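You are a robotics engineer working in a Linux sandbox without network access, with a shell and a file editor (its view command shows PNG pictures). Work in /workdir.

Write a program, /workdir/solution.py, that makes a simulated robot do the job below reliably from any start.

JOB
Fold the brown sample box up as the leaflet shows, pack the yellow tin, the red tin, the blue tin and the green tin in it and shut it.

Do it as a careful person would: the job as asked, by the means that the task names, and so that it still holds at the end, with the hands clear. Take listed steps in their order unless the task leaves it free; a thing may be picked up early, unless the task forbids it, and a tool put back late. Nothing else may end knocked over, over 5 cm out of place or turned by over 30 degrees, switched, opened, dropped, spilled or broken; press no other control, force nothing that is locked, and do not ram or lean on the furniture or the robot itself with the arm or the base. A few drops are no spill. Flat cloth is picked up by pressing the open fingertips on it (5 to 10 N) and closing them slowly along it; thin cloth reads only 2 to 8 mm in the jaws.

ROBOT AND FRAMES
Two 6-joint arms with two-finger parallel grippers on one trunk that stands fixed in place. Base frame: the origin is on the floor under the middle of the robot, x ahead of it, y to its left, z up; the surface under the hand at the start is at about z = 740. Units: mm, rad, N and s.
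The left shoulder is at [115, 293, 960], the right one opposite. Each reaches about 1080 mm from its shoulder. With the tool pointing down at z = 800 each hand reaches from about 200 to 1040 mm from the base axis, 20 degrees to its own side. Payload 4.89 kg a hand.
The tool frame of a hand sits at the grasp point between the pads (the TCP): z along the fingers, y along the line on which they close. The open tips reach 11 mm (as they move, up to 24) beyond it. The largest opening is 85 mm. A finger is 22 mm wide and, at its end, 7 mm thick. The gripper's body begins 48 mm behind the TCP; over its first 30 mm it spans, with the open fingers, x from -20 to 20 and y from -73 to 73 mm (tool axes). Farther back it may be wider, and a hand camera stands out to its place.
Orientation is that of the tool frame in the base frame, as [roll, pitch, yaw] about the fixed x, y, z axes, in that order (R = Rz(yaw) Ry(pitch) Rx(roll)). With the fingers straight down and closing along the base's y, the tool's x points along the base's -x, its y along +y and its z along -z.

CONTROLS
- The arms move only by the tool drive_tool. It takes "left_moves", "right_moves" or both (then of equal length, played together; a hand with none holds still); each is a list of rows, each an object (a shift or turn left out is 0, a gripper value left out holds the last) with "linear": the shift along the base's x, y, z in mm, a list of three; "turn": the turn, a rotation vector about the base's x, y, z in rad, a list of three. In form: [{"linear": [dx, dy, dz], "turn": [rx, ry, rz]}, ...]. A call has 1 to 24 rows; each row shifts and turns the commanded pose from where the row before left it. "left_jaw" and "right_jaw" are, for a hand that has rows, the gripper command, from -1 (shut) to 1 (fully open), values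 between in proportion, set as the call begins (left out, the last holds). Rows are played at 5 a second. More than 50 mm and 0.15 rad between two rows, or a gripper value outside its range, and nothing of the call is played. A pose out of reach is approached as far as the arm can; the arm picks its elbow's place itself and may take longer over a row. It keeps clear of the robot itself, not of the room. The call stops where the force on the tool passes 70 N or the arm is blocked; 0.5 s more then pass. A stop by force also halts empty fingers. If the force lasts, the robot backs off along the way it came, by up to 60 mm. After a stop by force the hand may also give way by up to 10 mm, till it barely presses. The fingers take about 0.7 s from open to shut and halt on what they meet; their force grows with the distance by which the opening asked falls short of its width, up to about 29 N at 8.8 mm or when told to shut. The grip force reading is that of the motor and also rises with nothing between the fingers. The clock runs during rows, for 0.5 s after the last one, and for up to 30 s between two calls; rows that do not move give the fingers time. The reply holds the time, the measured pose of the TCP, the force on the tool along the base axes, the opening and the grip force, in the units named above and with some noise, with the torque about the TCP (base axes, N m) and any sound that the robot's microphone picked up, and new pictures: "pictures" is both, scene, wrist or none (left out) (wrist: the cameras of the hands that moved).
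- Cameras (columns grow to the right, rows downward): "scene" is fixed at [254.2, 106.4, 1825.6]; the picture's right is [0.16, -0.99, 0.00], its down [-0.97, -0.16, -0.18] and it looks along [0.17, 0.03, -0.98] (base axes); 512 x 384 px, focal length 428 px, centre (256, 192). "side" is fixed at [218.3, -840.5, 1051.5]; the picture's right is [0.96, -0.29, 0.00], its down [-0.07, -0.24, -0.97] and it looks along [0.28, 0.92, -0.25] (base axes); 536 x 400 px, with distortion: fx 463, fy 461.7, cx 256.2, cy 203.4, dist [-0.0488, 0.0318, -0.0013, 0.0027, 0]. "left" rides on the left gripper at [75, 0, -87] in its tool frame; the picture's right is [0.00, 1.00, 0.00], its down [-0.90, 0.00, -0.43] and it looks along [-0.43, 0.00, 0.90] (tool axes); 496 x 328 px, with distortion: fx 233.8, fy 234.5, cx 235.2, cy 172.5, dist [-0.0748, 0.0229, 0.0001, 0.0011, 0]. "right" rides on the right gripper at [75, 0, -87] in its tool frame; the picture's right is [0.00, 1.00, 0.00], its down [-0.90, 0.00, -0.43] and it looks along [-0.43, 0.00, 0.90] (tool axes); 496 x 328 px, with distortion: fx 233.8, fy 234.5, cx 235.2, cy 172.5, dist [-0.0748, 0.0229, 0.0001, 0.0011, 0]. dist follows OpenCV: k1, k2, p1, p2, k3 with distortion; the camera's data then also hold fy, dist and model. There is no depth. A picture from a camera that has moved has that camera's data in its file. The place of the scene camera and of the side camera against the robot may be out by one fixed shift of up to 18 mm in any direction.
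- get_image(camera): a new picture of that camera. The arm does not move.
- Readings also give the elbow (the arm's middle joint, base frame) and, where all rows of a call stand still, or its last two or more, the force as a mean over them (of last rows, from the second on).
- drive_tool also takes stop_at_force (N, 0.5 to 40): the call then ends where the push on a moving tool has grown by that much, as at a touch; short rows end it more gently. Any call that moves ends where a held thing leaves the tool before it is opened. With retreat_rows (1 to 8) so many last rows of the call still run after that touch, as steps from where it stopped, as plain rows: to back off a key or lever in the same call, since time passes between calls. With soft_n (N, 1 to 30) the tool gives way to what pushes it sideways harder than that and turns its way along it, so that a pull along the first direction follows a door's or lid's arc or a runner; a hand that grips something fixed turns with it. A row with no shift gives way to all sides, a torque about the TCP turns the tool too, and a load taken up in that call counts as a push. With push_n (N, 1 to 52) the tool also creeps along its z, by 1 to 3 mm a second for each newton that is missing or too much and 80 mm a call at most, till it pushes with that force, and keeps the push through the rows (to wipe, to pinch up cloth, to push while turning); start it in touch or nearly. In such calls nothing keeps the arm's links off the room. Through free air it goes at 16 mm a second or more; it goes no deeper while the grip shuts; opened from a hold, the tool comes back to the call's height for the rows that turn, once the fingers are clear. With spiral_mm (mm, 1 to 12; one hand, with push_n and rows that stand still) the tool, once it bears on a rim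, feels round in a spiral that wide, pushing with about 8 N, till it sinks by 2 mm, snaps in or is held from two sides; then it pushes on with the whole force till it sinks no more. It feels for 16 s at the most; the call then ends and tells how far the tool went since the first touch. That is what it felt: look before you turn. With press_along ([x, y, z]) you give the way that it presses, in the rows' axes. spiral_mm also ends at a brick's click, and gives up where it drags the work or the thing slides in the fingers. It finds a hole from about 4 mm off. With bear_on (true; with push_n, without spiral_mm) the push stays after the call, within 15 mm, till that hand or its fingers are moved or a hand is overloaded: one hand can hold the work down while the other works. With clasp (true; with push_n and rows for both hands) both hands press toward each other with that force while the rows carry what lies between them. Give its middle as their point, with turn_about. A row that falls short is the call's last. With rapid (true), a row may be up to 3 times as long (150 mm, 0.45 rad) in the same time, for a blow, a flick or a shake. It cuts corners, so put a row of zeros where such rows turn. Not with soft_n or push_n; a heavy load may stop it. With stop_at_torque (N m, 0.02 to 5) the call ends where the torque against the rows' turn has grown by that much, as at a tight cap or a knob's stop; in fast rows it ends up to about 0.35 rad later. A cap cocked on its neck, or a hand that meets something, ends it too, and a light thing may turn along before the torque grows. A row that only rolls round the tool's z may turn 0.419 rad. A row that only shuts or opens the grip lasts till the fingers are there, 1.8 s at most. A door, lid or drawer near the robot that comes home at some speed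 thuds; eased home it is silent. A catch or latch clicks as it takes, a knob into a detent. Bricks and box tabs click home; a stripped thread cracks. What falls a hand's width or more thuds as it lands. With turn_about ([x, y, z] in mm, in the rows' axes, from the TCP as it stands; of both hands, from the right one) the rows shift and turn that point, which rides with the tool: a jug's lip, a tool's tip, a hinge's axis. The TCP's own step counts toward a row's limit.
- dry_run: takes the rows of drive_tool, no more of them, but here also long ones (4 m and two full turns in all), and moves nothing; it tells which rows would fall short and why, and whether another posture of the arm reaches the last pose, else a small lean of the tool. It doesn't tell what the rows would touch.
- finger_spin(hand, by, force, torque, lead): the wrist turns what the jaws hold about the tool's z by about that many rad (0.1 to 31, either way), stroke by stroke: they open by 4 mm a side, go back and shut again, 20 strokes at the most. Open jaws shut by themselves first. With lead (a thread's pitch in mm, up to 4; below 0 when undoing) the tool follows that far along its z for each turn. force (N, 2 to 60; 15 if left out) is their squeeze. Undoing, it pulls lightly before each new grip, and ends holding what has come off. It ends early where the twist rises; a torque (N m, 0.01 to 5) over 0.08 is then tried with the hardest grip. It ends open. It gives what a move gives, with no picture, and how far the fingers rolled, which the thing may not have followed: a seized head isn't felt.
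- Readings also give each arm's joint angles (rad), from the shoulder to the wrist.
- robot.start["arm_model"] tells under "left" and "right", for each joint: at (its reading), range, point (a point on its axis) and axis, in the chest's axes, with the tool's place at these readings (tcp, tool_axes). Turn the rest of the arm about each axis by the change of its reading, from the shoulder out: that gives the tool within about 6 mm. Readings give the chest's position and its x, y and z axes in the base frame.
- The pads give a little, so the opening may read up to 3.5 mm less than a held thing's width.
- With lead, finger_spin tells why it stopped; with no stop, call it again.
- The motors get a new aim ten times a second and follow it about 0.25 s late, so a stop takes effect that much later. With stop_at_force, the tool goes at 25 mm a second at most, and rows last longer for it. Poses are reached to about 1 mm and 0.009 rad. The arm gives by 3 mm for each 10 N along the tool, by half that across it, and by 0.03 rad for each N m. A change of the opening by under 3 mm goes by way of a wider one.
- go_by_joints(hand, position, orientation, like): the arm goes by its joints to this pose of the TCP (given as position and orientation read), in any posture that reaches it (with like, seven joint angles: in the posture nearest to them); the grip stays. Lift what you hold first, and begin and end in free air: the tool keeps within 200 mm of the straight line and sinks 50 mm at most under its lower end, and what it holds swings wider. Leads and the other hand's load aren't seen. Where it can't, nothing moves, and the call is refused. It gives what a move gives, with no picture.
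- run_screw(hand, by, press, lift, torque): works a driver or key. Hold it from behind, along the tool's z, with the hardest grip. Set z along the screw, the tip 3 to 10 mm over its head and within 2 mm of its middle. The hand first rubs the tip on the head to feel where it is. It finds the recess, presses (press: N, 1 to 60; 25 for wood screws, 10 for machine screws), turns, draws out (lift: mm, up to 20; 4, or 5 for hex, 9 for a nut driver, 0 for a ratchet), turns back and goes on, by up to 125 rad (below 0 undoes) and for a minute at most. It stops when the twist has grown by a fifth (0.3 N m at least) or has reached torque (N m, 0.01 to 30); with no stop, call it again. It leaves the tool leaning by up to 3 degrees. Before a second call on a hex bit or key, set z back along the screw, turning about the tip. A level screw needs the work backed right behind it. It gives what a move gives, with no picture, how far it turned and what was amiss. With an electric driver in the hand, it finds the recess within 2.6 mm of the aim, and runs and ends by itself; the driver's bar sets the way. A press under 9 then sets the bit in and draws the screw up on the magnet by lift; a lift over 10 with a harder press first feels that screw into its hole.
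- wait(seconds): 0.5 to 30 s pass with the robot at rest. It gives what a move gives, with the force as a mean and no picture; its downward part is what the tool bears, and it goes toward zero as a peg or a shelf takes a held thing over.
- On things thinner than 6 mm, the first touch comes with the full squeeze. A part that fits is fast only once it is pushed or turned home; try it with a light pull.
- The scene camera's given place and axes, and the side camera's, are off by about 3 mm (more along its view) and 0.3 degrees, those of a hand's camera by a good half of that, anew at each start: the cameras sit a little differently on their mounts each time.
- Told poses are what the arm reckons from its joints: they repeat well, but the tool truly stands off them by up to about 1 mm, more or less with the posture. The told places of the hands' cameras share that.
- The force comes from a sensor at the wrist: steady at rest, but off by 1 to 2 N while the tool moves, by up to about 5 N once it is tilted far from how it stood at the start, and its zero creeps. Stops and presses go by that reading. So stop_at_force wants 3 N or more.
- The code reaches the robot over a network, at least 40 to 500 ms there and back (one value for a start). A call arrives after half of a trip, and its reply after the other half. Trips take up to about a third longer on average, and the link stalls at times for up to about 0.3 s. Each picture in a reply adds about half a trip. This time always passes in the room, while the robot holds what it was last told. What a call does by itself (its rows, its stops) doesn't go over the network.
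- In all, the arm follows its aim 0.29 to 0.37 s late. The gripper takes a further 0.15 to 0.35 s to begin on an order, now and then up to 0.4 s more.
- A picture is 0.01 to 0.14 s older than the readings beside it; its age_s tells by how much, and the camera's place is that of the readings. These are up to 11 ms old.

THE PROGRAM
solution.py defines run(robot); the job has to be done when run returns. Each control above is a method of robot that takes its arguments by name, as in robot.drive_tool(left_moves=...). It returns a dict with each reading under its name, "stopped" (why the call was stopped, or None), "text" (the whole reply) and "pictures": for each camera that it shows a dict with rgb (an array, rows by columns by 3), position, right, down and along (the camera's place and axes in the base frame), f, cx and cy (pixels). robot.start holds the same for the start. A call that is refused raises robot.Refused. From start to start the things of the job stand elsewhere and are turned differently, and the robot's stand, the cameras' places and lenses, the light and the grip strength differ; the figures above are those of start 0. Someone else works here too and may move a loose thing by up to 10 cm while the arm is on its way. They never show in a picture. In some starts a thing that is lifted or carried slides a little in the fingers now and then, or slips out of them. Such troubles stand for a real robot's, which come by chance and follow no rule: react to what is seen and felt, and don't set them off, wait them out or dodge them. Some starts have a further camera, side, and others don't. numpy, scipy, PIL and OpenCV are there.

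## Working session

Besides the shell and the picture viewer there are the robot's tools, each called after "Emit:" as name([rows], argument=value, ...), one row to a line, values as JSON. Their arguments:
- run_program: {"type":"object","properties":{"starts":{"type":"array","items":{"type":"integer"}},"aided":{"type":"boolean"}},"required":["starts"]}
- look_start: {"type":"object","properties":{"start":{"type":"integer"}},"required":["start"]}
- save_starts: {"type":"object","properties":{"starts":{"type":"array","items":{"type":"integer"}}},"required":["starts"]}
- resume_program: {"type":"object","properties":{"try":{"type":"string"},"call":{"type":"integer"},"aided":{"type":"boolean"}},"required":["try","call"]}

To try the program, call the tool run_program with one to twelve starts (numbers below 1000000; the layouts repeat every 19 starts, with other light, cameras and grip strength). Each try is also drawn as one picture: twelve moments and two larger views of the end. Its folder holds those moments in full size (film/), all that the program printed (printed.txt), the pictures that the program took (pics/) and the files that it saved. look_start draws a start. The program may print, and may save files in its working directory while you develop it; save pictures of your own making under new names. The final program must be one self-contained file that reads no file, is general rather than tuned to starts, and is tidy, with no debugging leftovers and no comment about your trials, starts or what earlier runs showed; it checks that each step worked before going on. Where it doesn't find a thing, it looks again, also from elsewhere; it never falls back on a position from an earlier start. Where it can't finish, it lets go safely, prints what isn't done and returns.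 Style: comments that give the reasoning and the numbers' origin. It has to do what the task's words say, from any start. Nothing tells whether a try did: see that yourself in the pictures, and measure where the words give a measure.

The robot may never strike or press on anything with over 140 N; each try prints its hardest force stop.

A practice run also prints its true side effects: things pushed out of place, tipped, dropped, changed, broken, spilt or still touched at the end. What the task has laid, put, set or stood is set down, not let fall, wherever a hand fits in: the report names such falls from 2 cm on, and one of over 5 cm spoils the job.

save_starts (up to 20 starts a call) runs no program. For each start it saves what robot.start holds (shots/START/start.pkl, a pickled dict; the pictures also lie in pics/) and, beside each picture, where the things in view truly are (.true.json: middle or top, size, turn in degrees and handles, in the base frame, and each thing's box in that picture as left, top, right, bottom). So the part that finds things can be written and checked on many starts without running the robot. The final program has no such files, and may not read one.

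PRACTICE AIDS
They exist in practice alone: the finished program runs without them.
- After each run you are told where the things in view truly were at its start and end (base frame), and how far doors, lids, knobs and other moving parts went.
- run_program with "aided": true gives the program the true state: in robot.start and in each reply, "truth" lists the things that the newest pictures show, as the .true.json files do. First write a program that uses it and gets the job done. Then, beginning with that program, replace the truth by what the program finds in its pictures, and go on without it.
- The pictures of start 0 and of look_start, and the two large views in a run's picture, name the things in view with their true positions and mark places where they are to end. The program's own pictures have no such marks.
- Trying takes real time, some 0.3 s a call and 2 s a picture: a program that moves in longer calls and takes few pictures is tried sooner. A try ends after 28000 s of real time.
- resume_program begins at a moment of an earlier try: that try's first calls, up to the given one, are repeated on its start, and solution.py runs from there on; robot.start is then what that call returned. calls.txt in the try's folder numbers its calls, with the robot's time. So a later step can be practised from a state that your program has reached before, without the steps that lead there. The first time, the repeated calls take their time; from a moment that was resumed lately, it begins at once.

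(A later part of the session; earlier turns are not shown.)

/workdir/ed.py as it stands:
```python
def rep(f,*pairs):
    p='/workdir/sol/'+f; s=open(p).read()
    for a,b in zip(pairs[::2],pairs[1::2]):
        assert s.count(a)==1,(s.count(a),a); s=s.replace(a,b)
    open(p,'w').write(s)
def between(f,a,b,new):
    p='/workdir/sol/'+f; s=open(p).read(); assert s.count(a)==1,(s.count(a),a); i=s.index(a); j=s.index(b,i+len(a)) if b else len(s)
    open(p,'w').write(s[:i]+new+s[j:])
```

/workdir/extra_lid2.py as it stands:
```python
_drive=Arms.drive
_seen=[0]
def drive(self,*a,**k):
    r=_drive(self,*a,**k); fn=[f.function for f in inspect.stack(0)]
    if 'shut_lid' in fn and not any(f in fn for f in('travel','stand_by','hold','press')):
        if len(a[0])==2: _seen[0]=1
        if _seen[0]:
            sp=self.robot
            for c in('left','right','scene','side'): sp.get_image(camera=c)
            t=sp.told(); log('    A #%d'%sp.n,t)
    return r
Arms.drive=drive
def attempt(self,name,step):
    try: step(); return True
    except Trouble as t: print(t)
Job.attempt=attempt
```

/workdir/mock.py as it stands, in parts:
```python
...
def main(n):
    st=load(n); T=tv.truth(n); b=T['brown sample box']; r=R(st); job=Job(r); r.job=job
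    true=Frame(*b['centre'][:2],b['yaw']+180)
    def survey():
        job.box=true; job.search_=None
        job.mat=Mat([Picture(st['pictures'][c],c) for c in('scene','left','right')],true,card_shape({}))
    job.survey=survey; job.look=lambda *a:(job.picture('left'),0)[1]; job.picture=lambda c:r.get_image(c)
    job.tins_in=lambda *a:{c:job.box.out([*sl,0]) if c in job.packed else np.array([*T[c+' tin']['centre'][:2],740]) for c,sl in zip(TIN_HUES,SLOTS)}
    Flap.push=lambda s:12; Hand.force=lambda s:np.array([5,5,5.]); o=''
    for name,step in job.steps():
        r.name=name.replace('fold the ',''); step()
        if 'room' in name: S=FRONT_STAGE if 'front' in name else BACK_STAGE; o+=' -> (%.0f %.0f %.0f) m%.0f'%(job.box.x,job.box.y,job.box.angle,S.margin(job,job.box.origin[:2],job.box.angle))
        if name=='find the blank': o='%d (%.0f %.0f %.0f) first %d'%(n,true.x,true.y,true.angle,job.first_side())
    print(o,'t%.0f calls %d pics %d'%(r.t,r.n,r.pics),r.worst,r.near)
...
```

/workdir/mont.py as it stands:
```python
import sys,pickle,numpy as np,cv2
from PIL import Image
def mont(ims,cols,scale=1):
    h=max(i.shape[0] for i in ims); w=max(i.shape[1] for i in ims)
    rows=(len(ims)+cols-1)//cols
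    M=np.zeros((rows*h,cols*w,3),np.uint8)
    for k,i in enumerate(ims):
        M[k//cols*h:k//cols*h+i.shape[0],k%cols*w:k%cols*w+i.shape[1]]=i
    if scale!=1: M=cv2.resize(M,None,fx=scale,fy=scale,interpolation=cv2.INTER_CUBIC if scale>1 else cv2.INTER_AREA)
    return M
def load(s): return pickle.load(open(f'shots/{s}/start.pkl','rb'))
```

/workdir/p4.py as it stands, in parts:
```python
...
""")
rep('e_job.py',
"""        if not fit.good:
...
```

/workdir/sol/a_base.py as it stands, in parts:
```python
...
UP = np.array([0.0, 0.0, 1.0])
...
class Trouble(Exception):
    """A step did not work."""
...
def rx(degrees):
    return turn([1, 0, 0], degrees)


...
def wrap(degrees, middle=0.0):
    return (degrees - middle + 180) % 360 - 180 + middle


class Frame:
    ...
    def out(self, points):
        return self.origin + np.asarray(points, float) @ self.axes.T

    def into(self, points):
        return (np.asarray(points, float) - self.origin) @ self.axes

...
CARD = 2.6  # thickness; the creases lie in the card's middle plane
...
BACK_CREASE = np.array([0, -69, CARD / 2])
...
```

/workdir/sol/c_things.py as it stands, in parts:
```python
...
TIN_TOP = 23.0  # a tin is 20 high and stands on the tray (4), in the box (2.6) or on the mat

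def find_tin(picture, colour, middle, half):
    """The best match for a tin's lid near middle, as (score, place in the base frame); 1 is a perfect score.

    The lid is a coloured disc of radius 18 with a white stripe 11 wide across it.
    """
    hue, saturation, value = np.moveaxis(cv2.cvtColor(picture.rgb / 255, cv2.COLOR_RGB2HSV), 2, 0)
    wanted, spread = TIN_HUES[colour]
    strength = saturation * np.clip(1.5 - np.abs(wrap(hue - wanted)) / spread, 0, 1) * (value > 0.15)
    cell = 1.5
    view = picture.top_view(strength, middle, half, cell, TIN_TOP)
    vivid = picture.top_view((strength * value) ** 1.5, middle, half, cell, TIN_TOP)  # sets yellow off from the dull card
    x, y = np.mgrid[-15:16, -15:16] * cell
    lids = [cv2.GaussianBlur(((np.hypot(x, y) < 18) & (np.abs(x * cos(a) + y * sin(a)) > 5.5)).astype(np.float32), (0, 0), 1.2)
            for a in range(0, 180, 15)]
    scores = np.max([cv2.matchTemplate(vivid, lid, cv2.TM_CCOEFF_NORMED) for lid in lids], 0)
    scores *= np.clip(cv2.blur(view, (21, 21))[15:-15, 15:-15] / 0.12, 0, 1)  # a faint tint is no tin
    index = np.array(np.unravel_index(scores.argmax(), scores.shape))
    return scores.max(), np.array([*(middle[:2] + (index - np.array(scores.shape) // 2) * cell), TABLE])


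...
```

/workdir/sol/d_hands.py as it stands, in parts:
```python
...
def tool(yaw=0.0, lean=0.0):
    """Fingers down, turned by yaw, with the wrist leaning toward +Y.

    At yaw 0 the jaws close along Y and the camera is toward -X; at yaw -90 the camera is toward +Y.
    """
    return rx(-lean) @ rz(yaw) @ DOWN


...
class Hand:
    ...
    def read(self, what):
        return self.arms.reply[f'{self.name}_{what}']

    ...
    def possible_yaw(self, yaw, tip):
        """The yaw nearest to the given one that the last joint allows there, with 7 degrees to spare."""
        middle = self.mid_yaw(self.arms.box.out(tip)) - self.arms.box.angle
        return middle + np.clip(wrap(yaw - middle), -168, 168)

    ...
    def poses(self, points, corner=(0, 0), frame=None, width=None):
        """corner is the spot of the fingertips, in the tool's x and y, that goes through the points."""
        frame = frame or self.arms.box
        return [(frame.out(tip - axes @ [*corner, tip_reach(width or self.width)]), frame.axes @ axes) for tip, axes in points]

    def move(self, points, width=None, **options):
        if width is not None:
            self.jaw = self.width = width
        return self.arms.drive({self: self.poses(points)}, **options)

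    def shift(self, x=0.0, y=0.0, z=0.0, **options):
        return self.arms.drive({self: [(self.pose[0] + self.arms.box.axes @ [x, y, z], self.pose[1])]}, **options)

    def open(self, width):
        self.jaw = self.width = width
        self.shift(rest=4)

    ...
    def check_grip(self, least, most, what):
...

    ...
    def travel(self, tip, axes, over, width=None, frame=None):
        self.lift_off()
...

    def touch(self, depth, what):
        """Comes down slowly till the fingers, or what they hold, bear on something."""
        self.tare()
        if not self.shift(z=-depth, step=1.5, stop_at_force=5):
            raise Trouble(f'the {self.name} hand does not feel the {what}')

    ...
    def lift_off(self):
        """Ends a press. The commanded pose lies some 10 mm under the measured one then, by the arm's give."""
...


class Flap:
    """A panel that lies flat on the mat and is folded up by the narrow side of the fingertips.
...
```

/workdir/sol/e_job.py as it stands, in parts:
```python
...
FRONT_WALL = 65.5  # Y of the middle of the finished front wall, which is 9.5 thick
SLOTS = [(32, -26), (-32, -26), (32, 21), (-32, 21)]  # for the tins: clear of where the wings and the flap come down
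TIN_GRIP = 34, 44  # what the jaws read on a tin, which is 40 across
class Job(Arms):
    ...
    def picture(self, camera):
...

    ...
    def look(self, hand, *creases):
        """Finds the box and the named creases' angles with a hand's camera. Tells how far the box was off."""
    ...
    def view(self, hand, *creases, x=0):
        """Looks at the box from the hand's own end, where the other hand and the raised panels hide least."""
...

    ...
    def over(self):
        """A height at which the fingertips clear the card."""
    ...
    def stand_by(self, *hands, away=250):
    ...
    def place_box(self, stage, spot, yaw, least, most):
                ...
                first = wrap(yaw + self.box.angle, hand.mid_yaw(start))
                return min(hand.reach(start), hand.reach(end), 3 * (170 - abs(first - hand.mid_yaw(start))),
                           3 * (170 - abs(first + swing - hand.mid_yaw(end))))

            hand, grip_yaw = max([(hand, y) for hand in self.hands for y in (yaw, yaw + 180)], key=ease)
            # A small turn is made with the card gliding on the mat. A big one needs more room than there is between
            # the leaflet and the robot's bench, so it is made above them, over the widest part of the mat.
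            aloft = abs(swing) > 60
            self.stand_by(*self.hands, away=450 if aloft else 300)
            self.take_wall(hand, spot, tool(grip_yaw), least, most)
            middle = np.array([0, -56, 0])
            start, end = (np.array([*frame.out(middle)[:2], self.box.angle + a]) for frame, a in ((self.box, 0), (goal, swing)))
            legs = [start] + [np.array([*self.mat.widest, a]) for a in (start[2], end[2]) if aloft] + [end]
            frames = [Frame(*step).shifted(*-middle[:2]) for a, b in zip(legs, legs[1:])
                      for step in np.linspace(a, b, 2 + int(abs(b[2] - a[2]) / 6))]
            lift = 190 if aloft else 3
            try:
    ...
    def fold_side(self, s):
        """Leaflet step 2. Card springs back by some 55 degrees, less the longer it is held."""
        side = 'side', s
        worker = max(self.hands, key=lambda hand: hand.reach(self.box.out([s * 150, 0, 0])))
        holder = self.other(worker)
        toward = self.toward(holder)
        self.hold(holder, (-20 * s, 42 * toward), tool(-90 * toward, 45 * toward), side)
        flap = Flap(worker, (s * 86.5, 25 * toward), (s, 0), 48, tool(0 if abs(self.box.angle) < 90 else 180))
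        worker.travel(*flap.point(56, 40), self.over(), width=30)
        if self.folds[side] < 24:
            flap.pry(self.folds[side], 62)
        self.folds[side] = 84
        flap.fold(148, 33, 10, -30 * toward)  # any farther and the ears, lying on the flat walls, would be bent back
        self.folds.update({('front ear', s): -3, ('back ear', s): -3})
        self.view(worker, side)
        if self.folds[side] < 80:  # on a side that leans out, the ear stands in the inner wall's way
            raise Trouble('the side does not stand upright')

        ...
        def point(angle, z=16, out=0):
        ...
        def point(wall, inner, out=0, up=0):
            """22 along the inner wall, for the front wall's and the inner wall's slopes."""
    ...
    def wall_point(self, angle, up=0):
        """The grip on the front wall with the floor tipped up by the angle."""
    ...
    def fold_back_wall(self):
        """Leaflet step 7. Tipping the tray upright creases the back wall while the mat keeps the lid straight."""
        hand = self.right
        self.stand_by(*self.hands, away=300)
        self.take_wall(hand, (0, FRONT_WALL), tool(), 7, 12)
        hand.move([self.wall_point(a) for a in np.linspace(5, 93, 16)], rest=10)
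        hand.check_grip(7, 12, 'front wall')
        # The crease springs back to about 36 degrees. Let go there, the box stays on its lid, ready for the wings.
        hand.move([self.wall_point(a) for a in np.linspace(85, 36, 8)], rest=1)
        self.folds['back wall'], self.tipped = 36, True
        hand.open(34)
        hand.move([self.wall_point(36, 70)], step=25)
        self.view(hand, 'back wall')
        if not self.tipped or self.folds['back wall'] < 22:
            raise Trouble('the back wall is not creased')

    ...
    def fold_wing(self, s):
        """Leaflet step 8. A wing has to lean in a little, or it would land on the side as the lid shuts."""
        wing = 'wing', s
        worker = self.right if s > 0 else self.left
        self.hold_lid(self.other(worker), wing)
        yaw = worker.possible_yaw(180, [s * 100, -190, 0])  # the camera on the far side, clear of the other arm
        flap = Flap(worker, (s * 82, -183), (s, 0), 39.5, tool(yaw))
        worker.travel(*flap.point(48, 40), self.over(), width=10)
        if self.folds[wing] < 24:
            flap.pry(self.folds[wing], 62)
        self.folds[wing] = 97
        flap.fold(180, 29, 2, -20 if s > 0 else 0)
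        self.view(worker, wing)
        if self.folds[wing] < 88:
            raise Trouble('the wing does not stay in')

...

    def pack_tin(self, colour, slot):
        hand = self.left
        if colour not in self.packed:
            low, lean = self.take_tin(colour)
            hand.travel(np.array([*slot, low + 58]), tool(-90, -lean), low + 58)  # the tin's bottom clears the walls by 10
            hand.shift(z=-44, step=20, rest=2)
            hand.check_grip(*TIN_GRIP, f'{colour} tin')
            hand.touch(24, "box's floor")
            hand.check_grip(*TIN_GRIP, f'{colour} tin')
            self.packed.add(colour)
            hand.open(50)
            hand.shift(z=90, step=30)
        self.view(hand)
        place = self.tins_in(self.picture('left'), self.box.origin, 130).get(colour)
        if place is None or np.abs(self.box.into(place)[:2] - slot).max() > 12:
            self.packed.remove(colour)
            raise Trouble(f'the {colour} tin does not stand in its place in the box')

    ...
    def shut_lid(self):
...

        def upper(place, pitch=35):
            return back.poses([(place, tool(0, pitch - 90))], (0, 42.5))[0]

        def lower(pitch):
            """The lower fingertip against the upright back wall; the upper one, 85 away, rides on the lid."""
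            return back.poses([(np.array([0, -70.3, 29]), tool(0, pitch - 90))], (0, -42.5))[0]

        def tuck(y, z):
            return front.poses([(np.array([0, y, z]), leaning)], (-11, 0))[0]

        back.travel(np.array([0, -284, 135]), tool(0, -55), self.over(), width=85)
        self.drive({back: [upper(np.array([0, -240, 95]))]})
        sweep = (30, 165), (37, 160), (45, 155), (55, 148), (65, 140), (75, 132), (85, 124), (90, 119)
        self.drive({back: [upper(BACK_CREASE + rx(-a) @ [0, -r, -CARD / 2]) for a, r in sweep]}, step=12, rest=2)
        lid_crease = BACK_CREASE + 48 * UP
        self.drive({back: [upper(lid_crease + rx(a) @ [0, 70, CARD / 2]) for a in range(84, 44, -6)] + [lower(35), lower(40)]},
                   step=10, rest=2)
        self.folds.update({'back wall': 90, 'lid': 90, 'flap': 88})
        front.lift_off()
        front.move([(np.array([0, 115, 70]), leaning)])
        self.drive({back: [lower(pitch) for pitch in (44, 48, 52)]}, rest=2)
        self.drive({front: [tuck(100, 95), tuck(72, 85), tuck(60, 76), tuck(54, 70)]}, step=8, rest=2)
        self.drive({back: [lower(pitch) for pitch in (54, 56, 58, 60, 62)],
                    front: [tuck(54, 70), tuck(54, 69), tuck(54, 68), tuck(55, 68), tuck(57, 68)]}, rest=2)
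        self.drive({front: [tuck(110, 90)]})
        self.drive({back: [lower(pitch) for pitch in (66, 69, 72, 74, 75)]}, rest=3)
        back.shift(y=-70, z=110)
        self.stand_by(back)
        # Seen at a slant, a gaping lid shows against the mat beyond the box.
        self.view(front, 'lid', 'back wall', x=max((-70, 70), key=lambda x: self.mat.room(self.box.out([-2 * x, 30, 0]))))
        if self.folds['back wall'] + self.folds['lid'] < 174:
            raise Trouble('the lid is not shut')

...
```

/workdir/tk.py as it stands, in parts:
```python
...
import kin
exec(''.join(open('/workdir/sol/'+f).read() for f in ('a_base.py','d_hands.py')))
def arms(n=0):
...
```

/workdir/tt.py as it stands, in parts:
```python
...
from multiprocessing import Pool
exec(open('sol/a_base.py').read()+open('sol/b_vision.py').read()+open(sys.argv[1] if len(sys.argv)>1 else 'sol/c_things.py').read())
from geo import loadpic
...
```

```bash
cd /workdir && python - <<'EOF'
from ed import *
rep('e_job.py',
"""        flap = Flap(worker, (s * 86.5, 25 * toward), (s, 0), 48, tool(0 if abs(self.box.angle) < 90 else 180))
""","""        yaw = 90 - 90 * s  # the camera toward the box's middle, away from the shoulders, if the last joint allows
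        if abs(wrap(worker.possible_yaw(yaw, [s * 120, 0, 0]) - yaw)) > 1:
            yaw += 180
        flap = Flap(worker, (s * 86.5, 25 * toward), (s, 0), 48, tool(yaw))
""",
"""        hand.move([self.wall_point(36, 70)], step=25)
        self.view(hand, 'back wall')
""","""        hand.move([self.wall_point(36, 70)], step=25)
        self.stand_by(hand)
        self.view(self.left, 'back wall')
""",
"""        worker.travel(*flap.point(48, 40), self.over(), width=10)
        if self.folds[wing] < 24:
""","""        if s < 0:  # high over the near wing the wrist would meet the right upper arm, so it comes down beside the tray
            worker.travel(np.array([-141, -110, 62]), flap.axes, self.over(), width=10)
        worker.travel(*flap.point(48, 40), 62 if s < 0 else self.over(), width=10)
        if self.folds[wing] < 24:
""",
"SLOTS = [(32, -26), (-32, -26), (32, 21), (-32, 21)]","SLOTS = [(32, -28), (-32, -28), (32, 22), (-32, 22)]",
"""            hand.shift(z=-44, step=20, rest=2)
            hand.check_grip(*TIN_GRIP, f'{colour} tin')
            hand.touch(24, "box's floor")
            hand.check_grip(*TIN_GRIP, f'{colour} tin')
            self.packed.add(colour)
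""","""            hand.check_grip(*TIN_GRIP, f'{colour} tin')
            self.look(hand)
            hand.move([(np.array([*slot, low + z]), tool(-90, -lean)) for z in (58, 28)], step=20, rest=2)
            self.set_tin_down(colour, slot, low)
            self.packed.add(colour)
""",
"""    def pack_tin(self, colour, slot):
""","""    def set_tin_down(self, colour, slot, low):
        \"\"\"A tin that has slid in the fingers comes down off its place, or on a neighbour, which is 20 high.\"\"\"
        hand = self.left
        for _ in range(3):
            hand.touch(34, "box's floor", step=2)
            hand.check_grip(*TIN_GRIP, f'{colour} tin')
            perched = hand.tip()[2] > low + 14
            score, place = find_tin(self.picture('left'), colour, self.box.out(hand.tip()), 50, TIN_TOP + 20 * perched)
            miss = (slot - self.box.into(place)[:2]) * (score > 0.7)
            if np.linalg.norm(miss) < 4 and not perched:
                return
            hand.shift(z=6)
            hand.shift(*miss, step=5, rest=2)
        raise Trouble(f'the {colour} tin does not come down in its place')

    def pack_tin(self, colour, slot):
""")
between('e_job.py',"        def upper(place, pitch=35):","        back.shift(y=-70, z=110)",
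'''        def upper(place, pitch=35):
            return back.poses([(place, tool(0, pitch - 90))], (0, 42.5))[0]

        def lid_at(slope):
            """The upper fingertip stays 80 from the lid's crease, or it would drag the box along.

            Once the lower one, 85 away, meets the upright back wall, the hand tilts so that it stays there.
            """
            tip = rx(slope) @ [0, 80, CARD / 2]
            return upper(BACK_CREASE + 48 * UP + tip, max(35, np.degrees(np.arcsin((tip[1] + 1.8) / 85))))

        def tuck(y, z):
            """The fingertips' upper corner. It stays over 10 above the flap's edge, which would catch on it."""
            return front.poses([(np.array([0, y, z]), leaning)], (-11, 0))[0]

        back.travel(np.array([0, -284, 135]), tool(0, -55), self.over(), width=85)
        self.drive({back: [upper(np.array([0, -240, 95]))]})
        sweep = (30, 165), (37, 160), (45, 155), (55, 148), (65, 142), (75, 136), (85, 130), (90, 128)
        self.drive({back: [upper(BACK_CREASE + rx(-a) @ [0, -r, -CARD / 2]) for a, r in sweep]}, step=12, rest=2)
        self.drive({back: [lid_at(slope) for slope in range(84, 41, -6)]}, step=10, rest=2)
        self.folds.update({'back wall': 90, 'lid': 90, 'flap': 88})
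        front.lift_off()
        front.move([(np.array([0, 115, 75]), leaning)])
        # Under a slope of 20 the flap's edge would no longer swing in over the front wall.
        self.drive({back: [lid_at(slope) for slope in (36, 30, 25)]}, rest=2)
        self.drive({front: [tuck(100, 100), tuck(72, 92), tuck(60, 84), tuck(52, 79)]}, step=8, rest=2)
        self.drive({back: [lid_at(slope) for slope in (22, 20, 18, 16, 13)],
                    front: [tuck(52, 76), tuck(53, 74), tuck(54, 72), tuck(55, 70), tuck(57, 68)]}, rest=2)
        self.drive({front: [tuck(110, 90)]})
        self.drive({back: [lid_at(slope) for slope in (9, 6, 3, 1, 0.3)]}, rest=3)
''')
rep('c_things.py',"def find_tin(picture, colour, middle, half):","def find_tin(picture, colour, middle, half, top=TIN_TOP):",
"(strength, middle, half, cell, TIN_TOP)","(strength, middle, half, cell, top)","middle, half, cell, TIN_TOP)  # sets","middle, half, cell, top)  # sets")
rep('d_hands.py',"""    def touch(self, depth, what):""","""    def touch(self, depth, what, step=1.5):""","z=-depth, step=1.5,","z=-depth, step=step,")
EOF
cp extra_lid2.py extra.py; ./mk dev 99 0 runs/035_start15/state21.pkl; rm extra.py; NEAR=35 python mock.py 4 6 12 2 2>&1 | tail
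```

```text
1390 solution.py
  File "solution.py", line 1186, in pack_tin
    self.set_tin_down(colour, slot, low)
    ~~~~~~~~~~~~~~~~~^^^^^^^^^^^^^^^^^^^
  File "solution.py", line 1170, in set_tin_down
    score, place = find_tin(self.picture('left'), colour, self.box.out(hand.tip()), 50, TIN_TOP + 20 * perched)
                   ~~~~~~~~^^^^^^^^^^^^^^^^^^^^^^^^^^^^^^^^^^^^^^^^^^^^^^^^^^^^^^^^^^^^^^^^^^^^^^^^^^^^^^^^^^^^
  File "solution.py", line 323, in find_tin
    hue, saturation, value = np.moveaxis(cv2.cvtColor(picture.rgb / 255, cv2.COLOR_RGB2HSV), 2, 0)
                                                      ^^^^^^^^^^^
AttributeError: 'dict' object has no attribute 'rgb'
```

Emit:
resume_program(try="035_start15", call=363, aided=true)

```text
start 15: the program ran to its end; ended at 821 s after 39 calls; force stops 0; side effects: none; picture: runs/040_start15/film.png
truly, at the start (base frame, mm): brown sample box middle [391.0, -80.0, 741.0], turned -151.0 degrees; yellow tin middle [250.0, 252.0, 754.0], turned -109.0 degrees; brown sample box inside top [392.0, -82.0, 743.0], turned -151.0 degrees; red tin middle [319.0, 269.0, 754.0], turned -95.0 degrees; blue tin middle [388.0, 254.0, 754.0], turned -81.0 degrees; green tin middle [457.0, 271.0, 754.0], turned -67.0 degrees; sample box leaflet middle [761.0, -119.0, 873.0], turned -102.0 degrees; brown sample box left back ear middle [533.0, -109.0, 741.0], turned to 0.0 degrees (shut 90.0, open 0.0); brown sample box left lid wing middle [567.0, -194.0, 741.0], turned to 0.0 degrees (shut 90.0, open 0.0); brown sample box left side middle [488.0, -27.0, 741.0], turned to 0.0 degrees (shut 90.0, open 0.0); brown sample box back wall middle [436.0, -162.0, 741.0], turned to -0.0 degrees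 (shut 90.0, open 0.0); brown sample box lid middle [478.0, -239.0, 741.0], turned to -0.0 degrees (shut 90.0, open 0.0); sample tray middle [354.0, 261.0, 744.0], turned -89.0 degrees; brown sample box left front ear middle [443.0, 56.0, 741.0], turned to -0.0 degrees (shut 90.0, open 0.0); checked towel middle [676.0, 243.0, 760.0], its own corners [[719.0, 124.0, 741.0], [768.0, 179.0, 741.0], [569.0, 341.0, 743.0], [687.0, 235.0, 785.0]], 22% lying open; brown sample box lid flap middle [518.0, -313.0, 741.0], turned to 0.0 degrees (shut 90.0, open 0.0)
truly, at the end (base frame, mm): brown sample box middle [407.0, -59.0, 741.0], turned -174.0 degrees; sample tray middle [354.0, 261.0, 744.0], turned -89.0 degrees; checked towel middle [676.0, 243.0, 760.0], its own corners [[719.0, 124.0, 741.0], [768.0, 179.0, 741.0], [569.0, 341.0, 743.0], [687.0, 235.0, 785.0]], 22% lying open; yellow t-shirt middle [661.0, -480.0, 775.0], its own corners (two of the hem, then the upper outer ends) [[742.0, -484.0, 742.0], [666.0, -503.0, 741.0], [645.0, -381.0, 741.0], [722.0, -553.0, 743.0]], the middle of its top edge [570.0, -427.0, 742.0], 17% lying open; brown sample box back wall middle [415.0, -129.0, 766.0], turned to 87.3 degrees (shut 90.0, open 0.0); brown sample box wall top middle [399.0, 7.0, 790.0], turned to 88.2 degrees (shut 90.0, open 0.0); brown sample box front wall middle [399.0, 10.0, 766.0], turned to 89.4 degrees (shut 90.0, open 0.0); brown sample box lid flap middle [400.0, -1.0, 773.0], turned to 88.0 degrees (shut 90.0, open 0.0); brown sample box right back ear middle [355.0, -131.0, 766.0], turned to 89.4 degrees (shut 90.0, open 0.0); brown sample box lid middle [408.0, -66.0, 791.0], turned to 91.4 degrees (shut 90.0, open 0.0); brown sample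 box left side middle [493.0, -49.0, 766.0], turned to 90.2 degrees (shut 90.0, open 0.0); brown sample box right lid wing middle [328.0, -72.0, 773.0], turned to 96.6 degrees (shut 90.0, open 0.0); brown sample box right side middle [320.0, -69.0, 766.0], turned to 89.1 degrees (shut 90.0, open 0.0); blue sieve middle [485.0, -677.0, 755.0], turned -120.0 degrees; black sieve middle [590.0, -677.0, 755.0], turned -52.0 degrees; sample box leaflet middle [761.0, -119.0, 873.0], turned -102.0 degrees
truly, parts that move: brown sample box left back ear turns from 90 (shut) to 0 (open) degrees: 0 at the start, 0 to 90.1 on the way, 89.4 at the end; brown sample box left lid wing turns from 90 (shut) to 0 (open) degrees: 0 at the start, 0 to 97.6 on the way, 96.9 at the end; brown sample box left side turns from 90 (shut) to 0 (open) degrees: 0 at the start, 0 to 90.3 on the way, 90.2 at the end; brown sample box back wall turns from 90 (shut) to 0 (open) degrees: -0 at the start, -0 to 90.5 on the way, 87.3 at the end; brown sample box lid turns from 90 (shut) to 0 (open) degrees: -0 at the start, -1.2 to 91.4 on the way, 91.4 at the end; brown sample box left front ear turns from 90 (shut) to 0 (open) degrees: -0 at the start, -0 to 89.6 on the way, 89.6 at the end; brown sample box lid flap turns from 90 (shut) to 0 (open) degrees: 0 at the start, 0 to 99.6 on the way, 88 at the end; brown sample box wall top turns from 90 (shut) to 0 (open) degrees: 88.2 at the start, 88.2 to 88.2 on the way, 88.2 at the end
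done
```

```bash
cd /workdir && ./lg 40 15 21 21 | tail -20 | cut -c1-200; python - <<'EOF'
import re
s=open('mock.py').read()
s=s.replace("    Flap.push=lambda","    job.set_tin_down=lambda *a:None\n    Flap.push=lambda")
open('mock.py','w').write(s)
EOF
NEAR=35 python mock.py 2>&1 | cut -c1-420
```

```text
#9 t792 shut_lid:1225/_run_code |r [0.6 -95.1 94.8] F[-2 -1 -4] w85.1 o[-1 0 21] 
#10 t795 shut_lid:1226/_run_code |r [0.9 -41.7 74.7] F[-1 -2 -2] w85.1 o[-1 0 21] 
#11 t796 lift_off:552/shut_lid |l [0.7 58.2 63.8] F[0 0 0] w60.5 left-tool 
#12 t798 lift_off:552/shut_lid |l [0.5 58 82.1] F[-1 0 -1] w60.5 
#13 t799 shut_lid:1229/_run_code |l [-0.2 115 75.7] F[0 0 -1] w60.5 
#14 t800 shut_lid:1231/_run_code |r [1 -35 64.4] F[-1 0 0] w85.1 
#15 t804 shut_lid:1232/_run_code |l [-0.4 60 71.6] F[0 3 0] w60.5 
#16 t806 shut_lid:1233/_run_code |l [0 64.6 60.4] F[0 0 -1] w60.5 |r [0.9 -32.3 55.1] F[0 -1 1] w85.1 
 A #20 err [-0.1 0.6] -0 tilt 0; S+ 90 S- 89 FW 89 WT 88 be+ 89 be- 89 BW 86 Lid 80 w+ 98 w- 97 Fl 93
#21 t807 shut_lid:1235/_run_code |l [-0.4 117.3 82.3] F[0 -1 -1] w60.5 
 A #25 err [-0.1 0.6] -0 tilt 0; S+ 90 S- 89 FW 89 WT 88 be- 89 BW 86 Lid 80 w+ 98 w- 97 Fl 93
#26 t810 shut_lid:1236/_run_code |r [0.6 -30.5 40.3] F[-1 1 0] w85.1 
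 A #30 err [-0.1 0.6] -0 tilt 0; S+ 90 S- 89 fe- 90 FW 89 WT 88 be- 89 BW 87 Lid 91 w- 97 Fl 88
#31 t812 shut_lid:1237/_run_code |r [0.7 -100.7 150] F[-1 0 -2] w85.1 
 A #35 err [-0.1 0.6] -0 tilt 0; S+ 90 S- 89 fe- 90 FW 89 WT 88 IW 91 be- 89 BW 87 Lid 91 w- 97 Fl 88
#36 t816 stand_by:772/shut_lid |r [35.8 -255.9 151] F[-1 0 -1] w85.1 
#37 t818 travel:532/view |l [-70.2 84.3 130] F[2 2 -1] w60.5 
 L #38 left (405.6 -57.8 6.7) gap 3.2 n187 1.00 Lid=99~15 BW=86~1 | T err [1.2 -1.4] -1 tilt 0; S+ 90 S- 89 fe- 90 FW 89 WT 88 IW 91 be- 89 BW 87 Lid 91 w- 97 Fl 88
#39 t821 stand_by:772/_run_code |l [99.3 290.9 150.6] F[1 2 0] w60.5 |r [29.4 -306.3 150.7] F[0 0 0] w85.1 
!! done
0 (468 -100 -7) first 1 -> (468 -100 -7) m25 -> (460 -90 5) m25 t725 calls 277 pics 54 {} {'crease the wall top': (30, 'w3', 'w3', 'crease_wall_top'), 'roll the inner wall over': (26, 'w2', 'jaw', 'latch_tabs'), 'far back ear in': (4, 'w3', 'cam', 'fold_ear'), 'near wing in': (32, 'jaw', 'jaw', 'fold'), 'far wing in': (5, 'cam', 'w2', 'fold'), 'flap in': (19, 'cam', 'w3', 'fold')}
1 (547 -184 -31) first -1 -> (510 -255 10) m20 -> (495 -140 5) m26 t746 calls 285 pics 56 {('crease the wall top', 'l', 'ik'): (0, [2]), ('crease the wall top', 'l', 'r'): 30, ('roll the inner wall over', 'l', 'ik'): (0, [2]), ('make room for the back', 'l', 'ik'): (0, [1, 2]), ('far back ear in', 'l', 'ik'): (0, [1, 2]), ('near back ear in', 'l', 'ik'): (0, [1, 2]), ('back wall up', 'l', 'ik'): (0, [2]), ('near wing
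2 (352 -148 146) first -1 -> (400 -150 5) m25 -> (390 -50 5) m25 t748 calls 284 pics 56 {} {'crease the wall top': (30, 'w3', 'w3', 'crease_wall_top'), 'roll the inner wall over': (26, 'w2', 'jaw', 'latch_tabs'), 'far back ear in': (3, 'w3', 'cam', 'fold_ear'), 'near wing in': (32, 'jaw', 'jaw', 'fold'), 'far wing in': (6, 'cam', 'w2', 'fold'), 'flap in': (19, 'cam', 'w3', 'fold')}
3 (570 -190 9) first -1 -> (550 -190 -10) m18 -> (525 -125 5) m25 t747 calls 285 pics 56 {} {'crease the wall top': (30, 'w3', 'w3', 'crease_wall_top'), 'roll the inner wall over': (26, 'w2', 'jaw', 'latch_tabs'), 'far back ear in': (3, 'w3', 'cam', 'fold_ear'), 'near wing in': (32, 'jaw', 'jaw', 'fold'), 'far wing in': (4, 'cam', 'w2', 'fold'), 'flap in': (19, 'cam', 'w3', 'fold')}
4 (498 -213 33) first 1 -> (525 -215 10) m15 -> (505 -55 5) m25 t741 calls 283 pics 56 {} {'crease the wall top': (30, 'w3', 'w3', 'crease_wall_top'), 'roll the inner wall over': (26, 'w2', 'jaw', 'latch_tabs'), 'make room for the back': (-2, 'w3', 'w2', 'place_box'), 'far back ear in': (-10, 'jaw', 'jaw', 'stand_by'), 'near wing in': (32, 'jaw', 'jaw', 'fold'), 'far wing in': (6, 'cam', 'w2', 'fold'), 'flap in': (19
5 (555 -56 15) first -1 -> (525 -80 10) m26 -> (515 -75 5) m25 t748 calls 285 pics 56 {} {'crease the wall top': (30, 'w3', 'w3', 'crease_wall_top'), 'roll the inner wall over': (26, 'w2', 'jaw', 'latch_tabs'), 'far back ear in': (3, 'w3', 'cam', 'fold_ear'), 'near wing in': (32, 'jaw', 'jaw', 'fold'), 'far wing in': (6, 'cam', 'w2', 'fold'), 'flap in': (19, 'cam', 'w3', 'fold')}
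6 (482 -109 -19) first 1 -> (495 -140 10) m25 -> (490 -80 10) m25 t741 calls 285 pics 56 {} {'crease the wall top': (30, 'w3', 'w3', 'crease_wall_top'), 'roll the inner wall over': (26, 'w2', 'jaw', 'latch_tabs'), 'far back ear in': (4, 'w3', 'cam', 'fold_ear'), 'near wing in': (32, 'jaw', 'jaw', 'fold'), 'far wing in': (4, 'cam', 'w2', 'fold'), 'flap in': (19, 'cam', 'w3', 'fold')}
7 (417 -208 -28) first 1 -> (485 -210 -10) m25 -> (465 -140 10) m27 t746 calls 285 pics 56 {} {'crease the wall top': (30, 'w3', 'w3', 'crease_wall_top'), 'roll the inner wall over': (26, 'w2', 'jaw', 'latch_tabs'), 'far back ear in': (4, 'w3', 'cam', 'fold_ear'), 'near wing in': (32, 'jaw', 'jaw', 'fold'), 'far wing in': (3, 'cam', 'w2', 'fold'), 'flap in': (19, 'cam', 'w3', 'fold')}
8 (425 -185 -4) first 1 -> (505 -185 -10) m25 -> (485 -145 5) m26 t745 calls 285 pics 56 {} {'crease the wall top': (30, 'w3', 'w3', 'crease_wall_top'), 'roll the inner wall over': (26, 'w2', 'jaw', 'latch_tabs'), 'far back ear in': (3, 'w3', 'cam', 'fold_ear'), 'near wing in': (32, 'jaw', 'jaw', 'fold'), 'far wing in': (4, 'cam', 'w2', 'fold'), 'flap in': (19, 'cam', 'w3', 'fold')}
9 (501 -57 7) first -1 -> (470 -80 -10) m25 -> (455 -35 5) m25 t735 calls 283 pics 56 {} {'crease the wall top': (30, 'w3', 'w3', 'crease_wall_top'), 'roll the inner wall over': (26, 'w2', 'jaw', 'latch_tabs'), 'far back ear in': (3, 'w3', 'cam', 'fold_ear'), 'near wing in': (32, 'jaw', 'jaw', 'fold'), 'far wing in': (6, 'cam', 'w2', 'fold'), 'flap in': (19, 'cam', 'w3', 'fold')}
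10 (425 -120 32) first 1 -> (445 -120 -5) m25 -> (445 -80 5) m25 t744 calls 285 pics 56 {} {'crease the wall top': (30, 'w3', 'w3', 'crease_wall_top'), 'roll the inner wall over': (26, 'w2', 'jaw', 'latch_tabs'), 'far back ear in': (4, 'w3', 'cam', 'fold_ear'), 'near wing in': (32, 'jaw', 'jaw', 'fold'), 'far wing in': (5, 'cam', 'w2', 'fold'), 'flap in': (19, 'cam', 'w3', 'fold')}
11 (557 -168 4) first 1 -> (557 -168 4) m20 -> (530 -120 5) m25 t728 calls 277 pics 54 {} {'crease the wall top': (30, 'w3', 'w3', 'crease_wall_top'), 'roll the inner wall over': (26, 'w2', 'jaw', 'latch_tabs'), 'far back ear in': (3, 'w3', 'cam', 'fold_ear'), 'near wing in': (32, 'jaw', 'jaw', 'fold'), 'far wing in': (4, 'cam', 'w2', 'fold'), 'flap in': (19, 'cam', 'w3', 'fold')}
12 (352 -167 -4) first 1 -> (435 -205 10) m15 -> (415 -85 5) m17 t741 calls 285 pics 56 {} {'crease the wall top': (30, 'w3', 'w3', 'crease_wall_top'), 'roll the inner wall over': (26, 'w2', 'jaw', 'latch_tabs'), 'far back ear in': (3, 'w3', 'cam', 'fold_ear'), 'near wing in': (32, 'jaw', 'jaw', 'fold'), 'far wing in': (5, 'cam', 'w2', 'fold'), 'flap in': (19, 'cam', 'w3', 'fold')}
13 (496 -197 16) first 1 -> (515 -215 10) m25 -> (495 -140 5) m26 t750 calls 285 pics 56 {} {'crease the wall top': (30, 'w3', 'w3', 'crease_wall_top'), 'roll the inner wall over': (26, 'w2', 'jaw', 'latch_tabs'), 'far back ear in': (4, 'w3', 'cam', 'fold_ear'), 'near wing in': (32, 'jaw', 'jaw', 'fold'), 'far wing in': (4, 'cam', 'w2', 'fold'), 'flap in': (19, 'cam', 'w3', 'fold')}
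14 (391 -167 -21) first 1 -> (405 -165 5) m25 -> (405 -65 5) m25 t730 calls 283 pics 56 {} {'crease the wall top': (30, 'w3', 'w3', 'crease_wall_top'), 'roll the inner wall over': (26, 'w2', 'jaw', 'latch_tabs'), 'far back ear in': (4, 'w3', 'cam', 'fold_ear'), 'near wing in': (32, 'jaw', 'jaw', 'fold'), 'far wing in': (6, 'cam', 'w2', 'fold'), 'flap in': (19, 'cam', 'w3', 'fold')}
15 (391 -80 29) first 1 -> (405 -80 0) m25 -> (405 -40 5) m25 t736 calls 283 pics 56 {} {'crease the wall top': (30, 'w3', 'w3', 'crease_wall_top'), 'roll the inner wall over': (26, 'w2', 'jaw', 'latch_tabs'), 'far back ear in': (3, 'w3', 'cam', 'fold_ear'), 'near wing in': (32, 'jaw', 'jaw', 'fold'), 'far wing in': (6, 'cam', 'w2', 'fold'), 'flap in': (19, 'cam', 'w3', 'fold')}
16 (518 -197 23) first 1 -> (545 -200 10) m25 -> (525 -125 5) m25 t752 calls 285 pics 56 {} {'crease the wall top': (30, 'w3', 'w3', 'crease_wall_top'), 'roll the inner wall over': (26, 'w2', 'jaw', 'latch_tabs'), 'far back ear in': (4, 'w3', 'cam', 'fold_ear'), 'near wing in': (32, 'jaw', 'jaw', 'fold'), 'far wing in': (4, 'cam', 'w2', 'fold'), 'flap in': (19, 'cam', 'w3', 'fold')}
17 (489 -264 -16) first 1 -> (555 -205 10) m25 -> (530 -120 5) m25 t748 calls 285 pics 56 {} {'crease the wall top': (30, 'w3', 'w3', 'crease_wall_top'), 'roll the inner wall over': (26, 'w2', 'jaw', 'latch_tabs'), 'far back ear in': (4, 'w3', 'cam', 'fold_ear'), 'near wing in': (32, 'jaw', 'jaw', 'fold'), 'far wing in': (5, 'cam', 'w2', 'fold'), 'flap in': (19, 'cam', 'w3', 'fold')}
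18 (437 -200 -3) first 1 -> (510 -220 5) m25 -> (505 -105 5) m27 t744 calls 285 pics 56 {} {'crease the wall top': (30, 'w3', 'w3', 'crease_wall_top'), 'roll the inner wall over': (26, 'w2', 'jaw', 'latch_tabs'), 'far back ear in': (3, 'w3', 'cam', 'fold_ear'), 'near wing in': (32, 'jaw', 'jaw', 'fold'), 'far wing in': (5, 'cam', 'w2', 'fold'), 'flap in': (19, 'cam', 'w3', 'fold')}
```

```bash
cd /workdir && python - <<'EOF'
from ed import *
rep('e_job.py',"self.stand_by(*self.hands, away=450 if aloft else 300)","self.stand_by(*self.hands, away=450 if aloft else 280 + abs(goal.y - self.box.y))")
EOF
NEAR=20 python mock.py 4 2 | cut -c1-400; ./mk dev 99 0
```

```text
4 (498 -213 33) first 1 -> (525 -215 10) m15 -> (505 -55 5) m25 t743 calls 283 pics 56 {} {'far back ear in': (4, 'w3', 'cam', 'fold_ear'), 'far wing in': (6, 'cam', 'w2', 'fold'), 'flap in': (19, 'cam', 'w3', 'fold')}
2 (352 -148 146) first -1 -> (400 -150 5) m25 -> (390 -50 5) m25 t749 calls 284 pics 56 {} {'far back ear in': (3, 'w3', 'cam', 'fold_ear'), 'far wing in': (6, 'cam', 'w2', 'fold'), 'flap in': (19, 'cam', 'w3', 'fold')}
1374 solution.py
```

Emit:
run_program(starts=[11,13,16,18,23,24,25,28,31,52,40,45], aided=true)

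```text
start 11: the program ran to its end; ended at 845 s after 395 calls; force stops 0; side effects: none; picture: runs/041_start11/film.png
truly, at the start (base frame, mm): brown sample box middle [557.0, -168.0, 741.0], turned -176.0 degrees; yellow tin middle [402.0, 32.0, 754.0], turned -21.0 degrees; brown sample box inside top [557.0, -169.0, 743.0], turned -176.0 degrees; red tin middle [386.0, 101.0, 754.0], turned -7.0 degrees; blue tin middle [403.0, 170.0, 754.0], turned 7.0 degrees; green tin middle [388.0, 239.0, 754.0], turned 21.0 degrees; checked towel middle [826.0, 193.0, 760.0], its own corners [[869.0, 74.0, 741.0], [918.0, 129.0, 741.0], [719.0, 292.0, 743.0], [837.0, 185.0, 785.0]], 22% lying open; brown sample box left back ear middle [673.0, -253.0, 741.0], turned to 0.0 degrees (shut 90.0, open 0.0); brown sample box left lid wing middle [669.0, -345.0, 741.0], turned to 0.0 degrees (shut 90.0, open 0.0); sample box leaflet middle [903.0, -196.0, 873.0], turned -89.0 degrees; brown sample box back wall middle [563.0, -261.0, 741.0], turned to -0.0 degrees (shut 90.0, open 0.0); brown sample box left side middle [667.0, -160.0, 741.0], turned to 0.0 degrees (shut 90.0, open 0.0); brown sample box lid middle [569.0, -348.0, 741.0], turned to 0.0 degrees (shut 90.0, open 0.0); brown sample box lid flap middle [575.0, -432.0, 741.0], turned to 0.0 degrees (shut 90.0, open 0.0); brown sample box left front ear middle [660.0, -65.0, 741.0], turned to -0.0 degrees (shut 90.0, open 0.0); brown sample box right lid wing middle [469.0, -358.0, 741.0], turned to 0.0 degrees (shut 90.0, open 0.0)
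truly, at the end (base frame, mm): brown sample box middle [541.0, -114.0, 741.0], turned -175.0 degrees; yellow tin middle [577.0, -138.0, 753.0], turned -57.0 degrees; brown sample box inside top [542.0, -116.0, 743.0], turned -175.0 degrees; red tin middle [512.0, -146.0, 753.0], turned -22.0 degrees; blue tin middle [573.0, -87.0, 753.0], turned -41.0 degrees; green tin middle [507.0, -94.0, 753.0], turned -36.0 degrees; sample tray middle [395.0, 135.0, 744.0], turned -1.0 degrees; brown sample box right back ear middle [487.0, -185.0, 766.0], turned to 89.4 degrees (shut 90.0, open 0.0); brown sample box wall top middle [536.0, -48.0, 789.0], turned to 90.8 degrees (shut 90.0, open 0.0); brown sample box right front ear middle [479.0, -53.0, 766.0], turned to 89.6 degrees (shut 90.0, open 0.0); brown sample box back wall middle [547.0, -184.0, 766.0], turned to 87.3 degrees (shut 90.0, open 0.0); brown sample box front wall middle [536.0, -45.0, 766.0], turned to 89.4 degrees (shut 90.0, open 0.0); brown sample box inner wall middle [536.0, -52.0, 766.0], turned to 88.3 degrees (shut 90.0, open 0.0); brown sample box lid flap middle [537.0, -56.0, 773.0], turned to 88.0 degrees (shut 90.0, open 0.0); brown sample box left front ear middle [593.0, -44.0, 765.0], turned to 89.6 degrees (shut 90.0, open 0.0); brown sample box left back ear middle [606.0, -175.0, 765.0], turned to 89.4 degrees (shut 90.0, open 0.0)
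truly, parts that move: brown sample box left back ear turns from 90 (shut) to 0 (open) degrees: 0 at the start, -11.6 to 158.9 on the way, 89.4 at the end; brown sample box left lid wing turns from 90 (shut) to 0 (open) degrees: 0 at the start, 0 to 172 on the way, 97 at the end; brown sample box back wall turns from 90 (shut) to 0 (open) degrees: -0 at the start, -0.8 to 90.5 on the way, 87.3 at the end; brown sample box left side turns from 90 (shut) to 0 (open) degrees: 0 at the start, 0 to 140.1 on the way, 90.6 at the end; brown sample box lid turns from 90 (shut) to 0 (open) degrees: 0 at the start, -1.2 to 91.4 on the way, 91.4 at the end; brown sample box lid flap turns from 90 (shut) to 0 (open) degrees: 0 at the start, 0 to 113.8 on the way, 88 at the end; brown sample box left front ear turns from 90 (shut) to 0 (open) degrees: -0 at the start, -11.6 to 160.5 on the way, 89.6 at the end; brown sample box right lid wing turns from 90 (shut) to 0 (open) degrees: 0 at the start, 0 to 172 on the way, 96.7 at the end
Trying to pack the red tin: the left hand does not feel the box's floor
done

start 13: the program ran to its end; ended at 914 s after 394 calls; force stops 0; side effects: none; picture: runs/041_start13/film.png
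truly, at the start (base frame, mm): brown sample box middle [496.0, -197.0, 741.0], turned -164.0 degrees; yellow tin middle [410.0, 172.0, 754.0], turned -139.0 degrees; brown sample box inside top [496.0, -199.0, 743.0], turned -164.0 degrees; red tin middle [478.0, 152.0, 754.0], turned -125.0 degrees; blue tin middle [531.0, 105.0, 754.0], turned -111.0 degrees; green tin middle [599.0, 85.0, 754.0], turned -97.0 degrees; brown sample box left lid wing middle [644.0, -345.0, 741.0], turned to 0.0 degrees (shut 90.0, open 0.0); brown sample box left back ear middle [628.0, -254.0, 741.0], turned to 0.0 degrees (shut 90.0, open 0.0); brown sample box lid middle [547.0, -371.0, 741.0], turned to -0.0 degrees (shut 90.0, open 0.0); brown sample box back wall middle [522.0, -286.0, 741.0], turned to -0.0 degrees (shut 90.0, open 0.0); brown sample box lid flap middle [571.0, -451.0, 741.0], turned to 0.0 degrees (shut 90.0, open 0.0); brown sample box left side middle [602.0, -166.0, 741.0], turned to 0.0 degrees (shut 90.0, open 0.0); checked towel middle [776.0, 143.0, 760.0], its own corners [[819.0, 24.0, 741.0], [868.0, 79.0, 741.0], [669.0, 241.0, 743.0], [787.0, 135.0, 785.0]], 22% lying open; sample tray middle [505.0, 129.0, 744.0], turned -119.0 degrees; brown sample box right lid wing middle [452.0, -402.0, 741.0], turned to 0.0 degrees (shut 90.0, open 0.0); brown sample box right back ear middle [416.0, -317.0, 741.0], turned to 0.0 degrees (shut 90.0, open 0.0)
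truly, at the end (base frame, mm): brown sample box middle [490.0, -147.0, 741.0], turned -173.0 degrees; yellow tin middle [524.0, -172.0, 753.0], turned 174.0 degrees; brown sample box inside top [490.0, -148.0, 743.0], turned -173.0 degrees; red tin middle [461.0, -179.0, 753.0], turned -175.0 degrees; blue tin middle [521.0, -122.0, 753.0], turned -160.0 degrees; green tin middle [454.0, -128.0, 753.0], turned -148.0 degrees; sample tray middle [505.0, 129.0, 744.0], turned -119.0 degrees; brown sample box wall top middle [482.0, -81.0, 789.0], turned to 91.1 degrees (shut 90.0, open 0.0); brown sample box right back ear middle [439.0, -219.0, 766.0], turned to 89.4 degrees (shut 90.0, open 0.0); brown sample box back wall middle [499.0, -216.0, 766.0], turned to 87.3 degrees (shut 90.0, open 0.0); brown sample box front wall middle [482.0, -78.0, 766.0], turned to 89.4 degrees (shut 90.0, open 0.0); brown sample box left front ear middle [539.0, -74.0, 765.0], turned to 89.6 degrees (shut 90.0, open 0.0); brown sample box inner wall middle [483.0, -85.0, 766.0], turned to 88.0 degrees (shut 90.0, open 0.0); brown sample box lid flap middle [483.0, -89.0, 772.0], turned to 87.8 degrees (shut 90.0, open 0.0); brown sample box right front ear middle [425.0, -88.0, 766.0], turned to 89.6 degrees (shut 90.0, open 0.0); brown sample box left back ear middle [557.0, -205.0, 765.0], turned to 89.4 degrees (shut 90.0, open 0.0)
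truly, parts that move: brown sample box left lid wing turns from 90 (shut) to 0 (open) degrees: 0 at the start, 0 to 172 on the way, 97.6 at the end; brown sample box left back ear turns from 90 (shut) to 0 (open) degrees: 0 at the start, -12.9 to 159 on the way, 89.4 at the end; brown sample box lid turns from 90 (shut) to 0 (open) degrees: -0 at the start, -0.4 to 91.7 on the way, 91.7 at the end; brown sample box back wall turns from 90 (shut) to 0 (open) degrees: -0 at the start, -0.7 to 90.6 on the way, 87.3 at the end; brown sample box lid flap turns from 90 (shut) to 0 (open) degrees: 0 at the start, 0 to 110.6 on the way, 87.8 at the end; brown sample box left side turns from 90 (shut) to 0 (open) degrees: 0 at the start, 0 to 140.7 on the way, 90.2 at the end; brown sample box right lid wing turns from 90 (shut) to 0 (open) degrees: 0 at the start, 0 to 172 on the way, 97.4 at the end; brown sample box right back ear turns from 90 (shut) to 0 (open) degrees: 0 at the start, -9.6 to 159 on the way, 89.4 at the end
done

start 16: the program ran to its end; ended at 843 s after 397 calls; force stops 0; side effects: none; picture: runs/041_start16/film.png
truly, at the start (base frame, mm): brown sample box middle [518.0, -197.0, 741.0], turned -157.0 degrees; yellow tin middle [445.0, 164.0, 754.0], turned -133.0 degrees; brown sample box inside top [519.0, -198.0, 743.0], turned -157.0 degrees; red tin middle [515.0, 152.0, 754.0], turned -119.0 degrees; blue tin middle [572.0, 111.0, 754.0], turned -105.0 degrees; green tin middle [642.0, 99.0, 754.0], turned -91.0 degrees; sample box leaflet middle [862.0, -267.0, 873.0], turned -100.0 degrees; brown sample box left lid wing middle [681.0, -328.0, 741.0], turned to 0.0 degrees (shut 90.0, open 0.0); brown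 sample box left back ear middle [656.0, -239.0, 741.0], turned to 0.0 degrees (shut 90.0, open 0.0); sample tray middle [544.0, 132.0, 744.0], turned -113.0 degrees; brown sample box lid middle [588.0, -364.0, 741.0], turned to 0.0 degrees (shut 90.0, open 0.0); brown sample box lid flap middle [620.0, -441.0, 741.0], turned to 0.0 degrees (shut 90.0, open 0.0); brown sample box back wall middle [554.0, -283.0, 741.0], turned to -0.0 degrees (shut 90.0, open 0.0); brown sample box left side middle [620.0, -154.0, 741.0], turned to 0.0 degrees (shut 90.0, open 0.0); brown sample box right lid wing middle [497.0, -405.0, 741.0], turned to 0.0 degrees (shut 90.0, open 0.0); brown sample box right back ear middle [452.0, -325.0, 741.0], turned to 0.0 degrees (shut 90.0, open 0.0)
truly, at the end (base frame, mm): brown sample box middle [532.0, -117.0, 741.0], turned -174.0 degrees; yellow tin middle [567.0, -141.0, 753.0], turned 177.0 degrees; brown sample box inside top [533.0, -119.0, 743.0], turned -174.0 degrees; red tin middle [503.0, -147.0, 753.0], turned -173.0 degrees; blue tin middle [563.0, -90.0, 753.0], turned -158.0 degrees; green tin middle [497.0, -97.0, 753.0], turned -146.0 degrees; sample tray middle [544.0, 132.0, 744.0], turned -113.0 degrees; brown sample box right back ear middle [479.0, -188.0, 766.0], turned to 89.4 degrees (shut 90.0, open 0.0); brown sample box wall top middle [526.0, -51.0, 790.0], turned to 86.9 degrees (shut 90.0, open 0.0); brown sample box back wall middle [539.0, -187.0, 766.0], turned to 87.3 degrees (shut 90.0, open 0.0); brown sample box front wall middle [526.0, -48.0, 766.0], turned to 89.4 degrees (shut 90.0, open 0.0); brown sample box right front ear middle [469.0, -57.0, 766.0], turned to 89.6 degrees (shut 90.0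, open 0.0); brown sample box inner wall middle [526.0, -55.0, 766.0], turned to 92.2 degrees (shut 90.0, open 0.0); brown sample box lid flap middle [527.0, -59.0, 771.0], turned to 87.3 degrees (shut 90.0, open 0.0); brown sample box left front ear middle [583.0, -46.0, 765.0], turned to 89.6 degrees (shut 90.0, open 0.0); brown sample box left back ear middle [598.0, -177.0, 765.0], turned to 89.4 degrees (shut 90.0, open 0.0)
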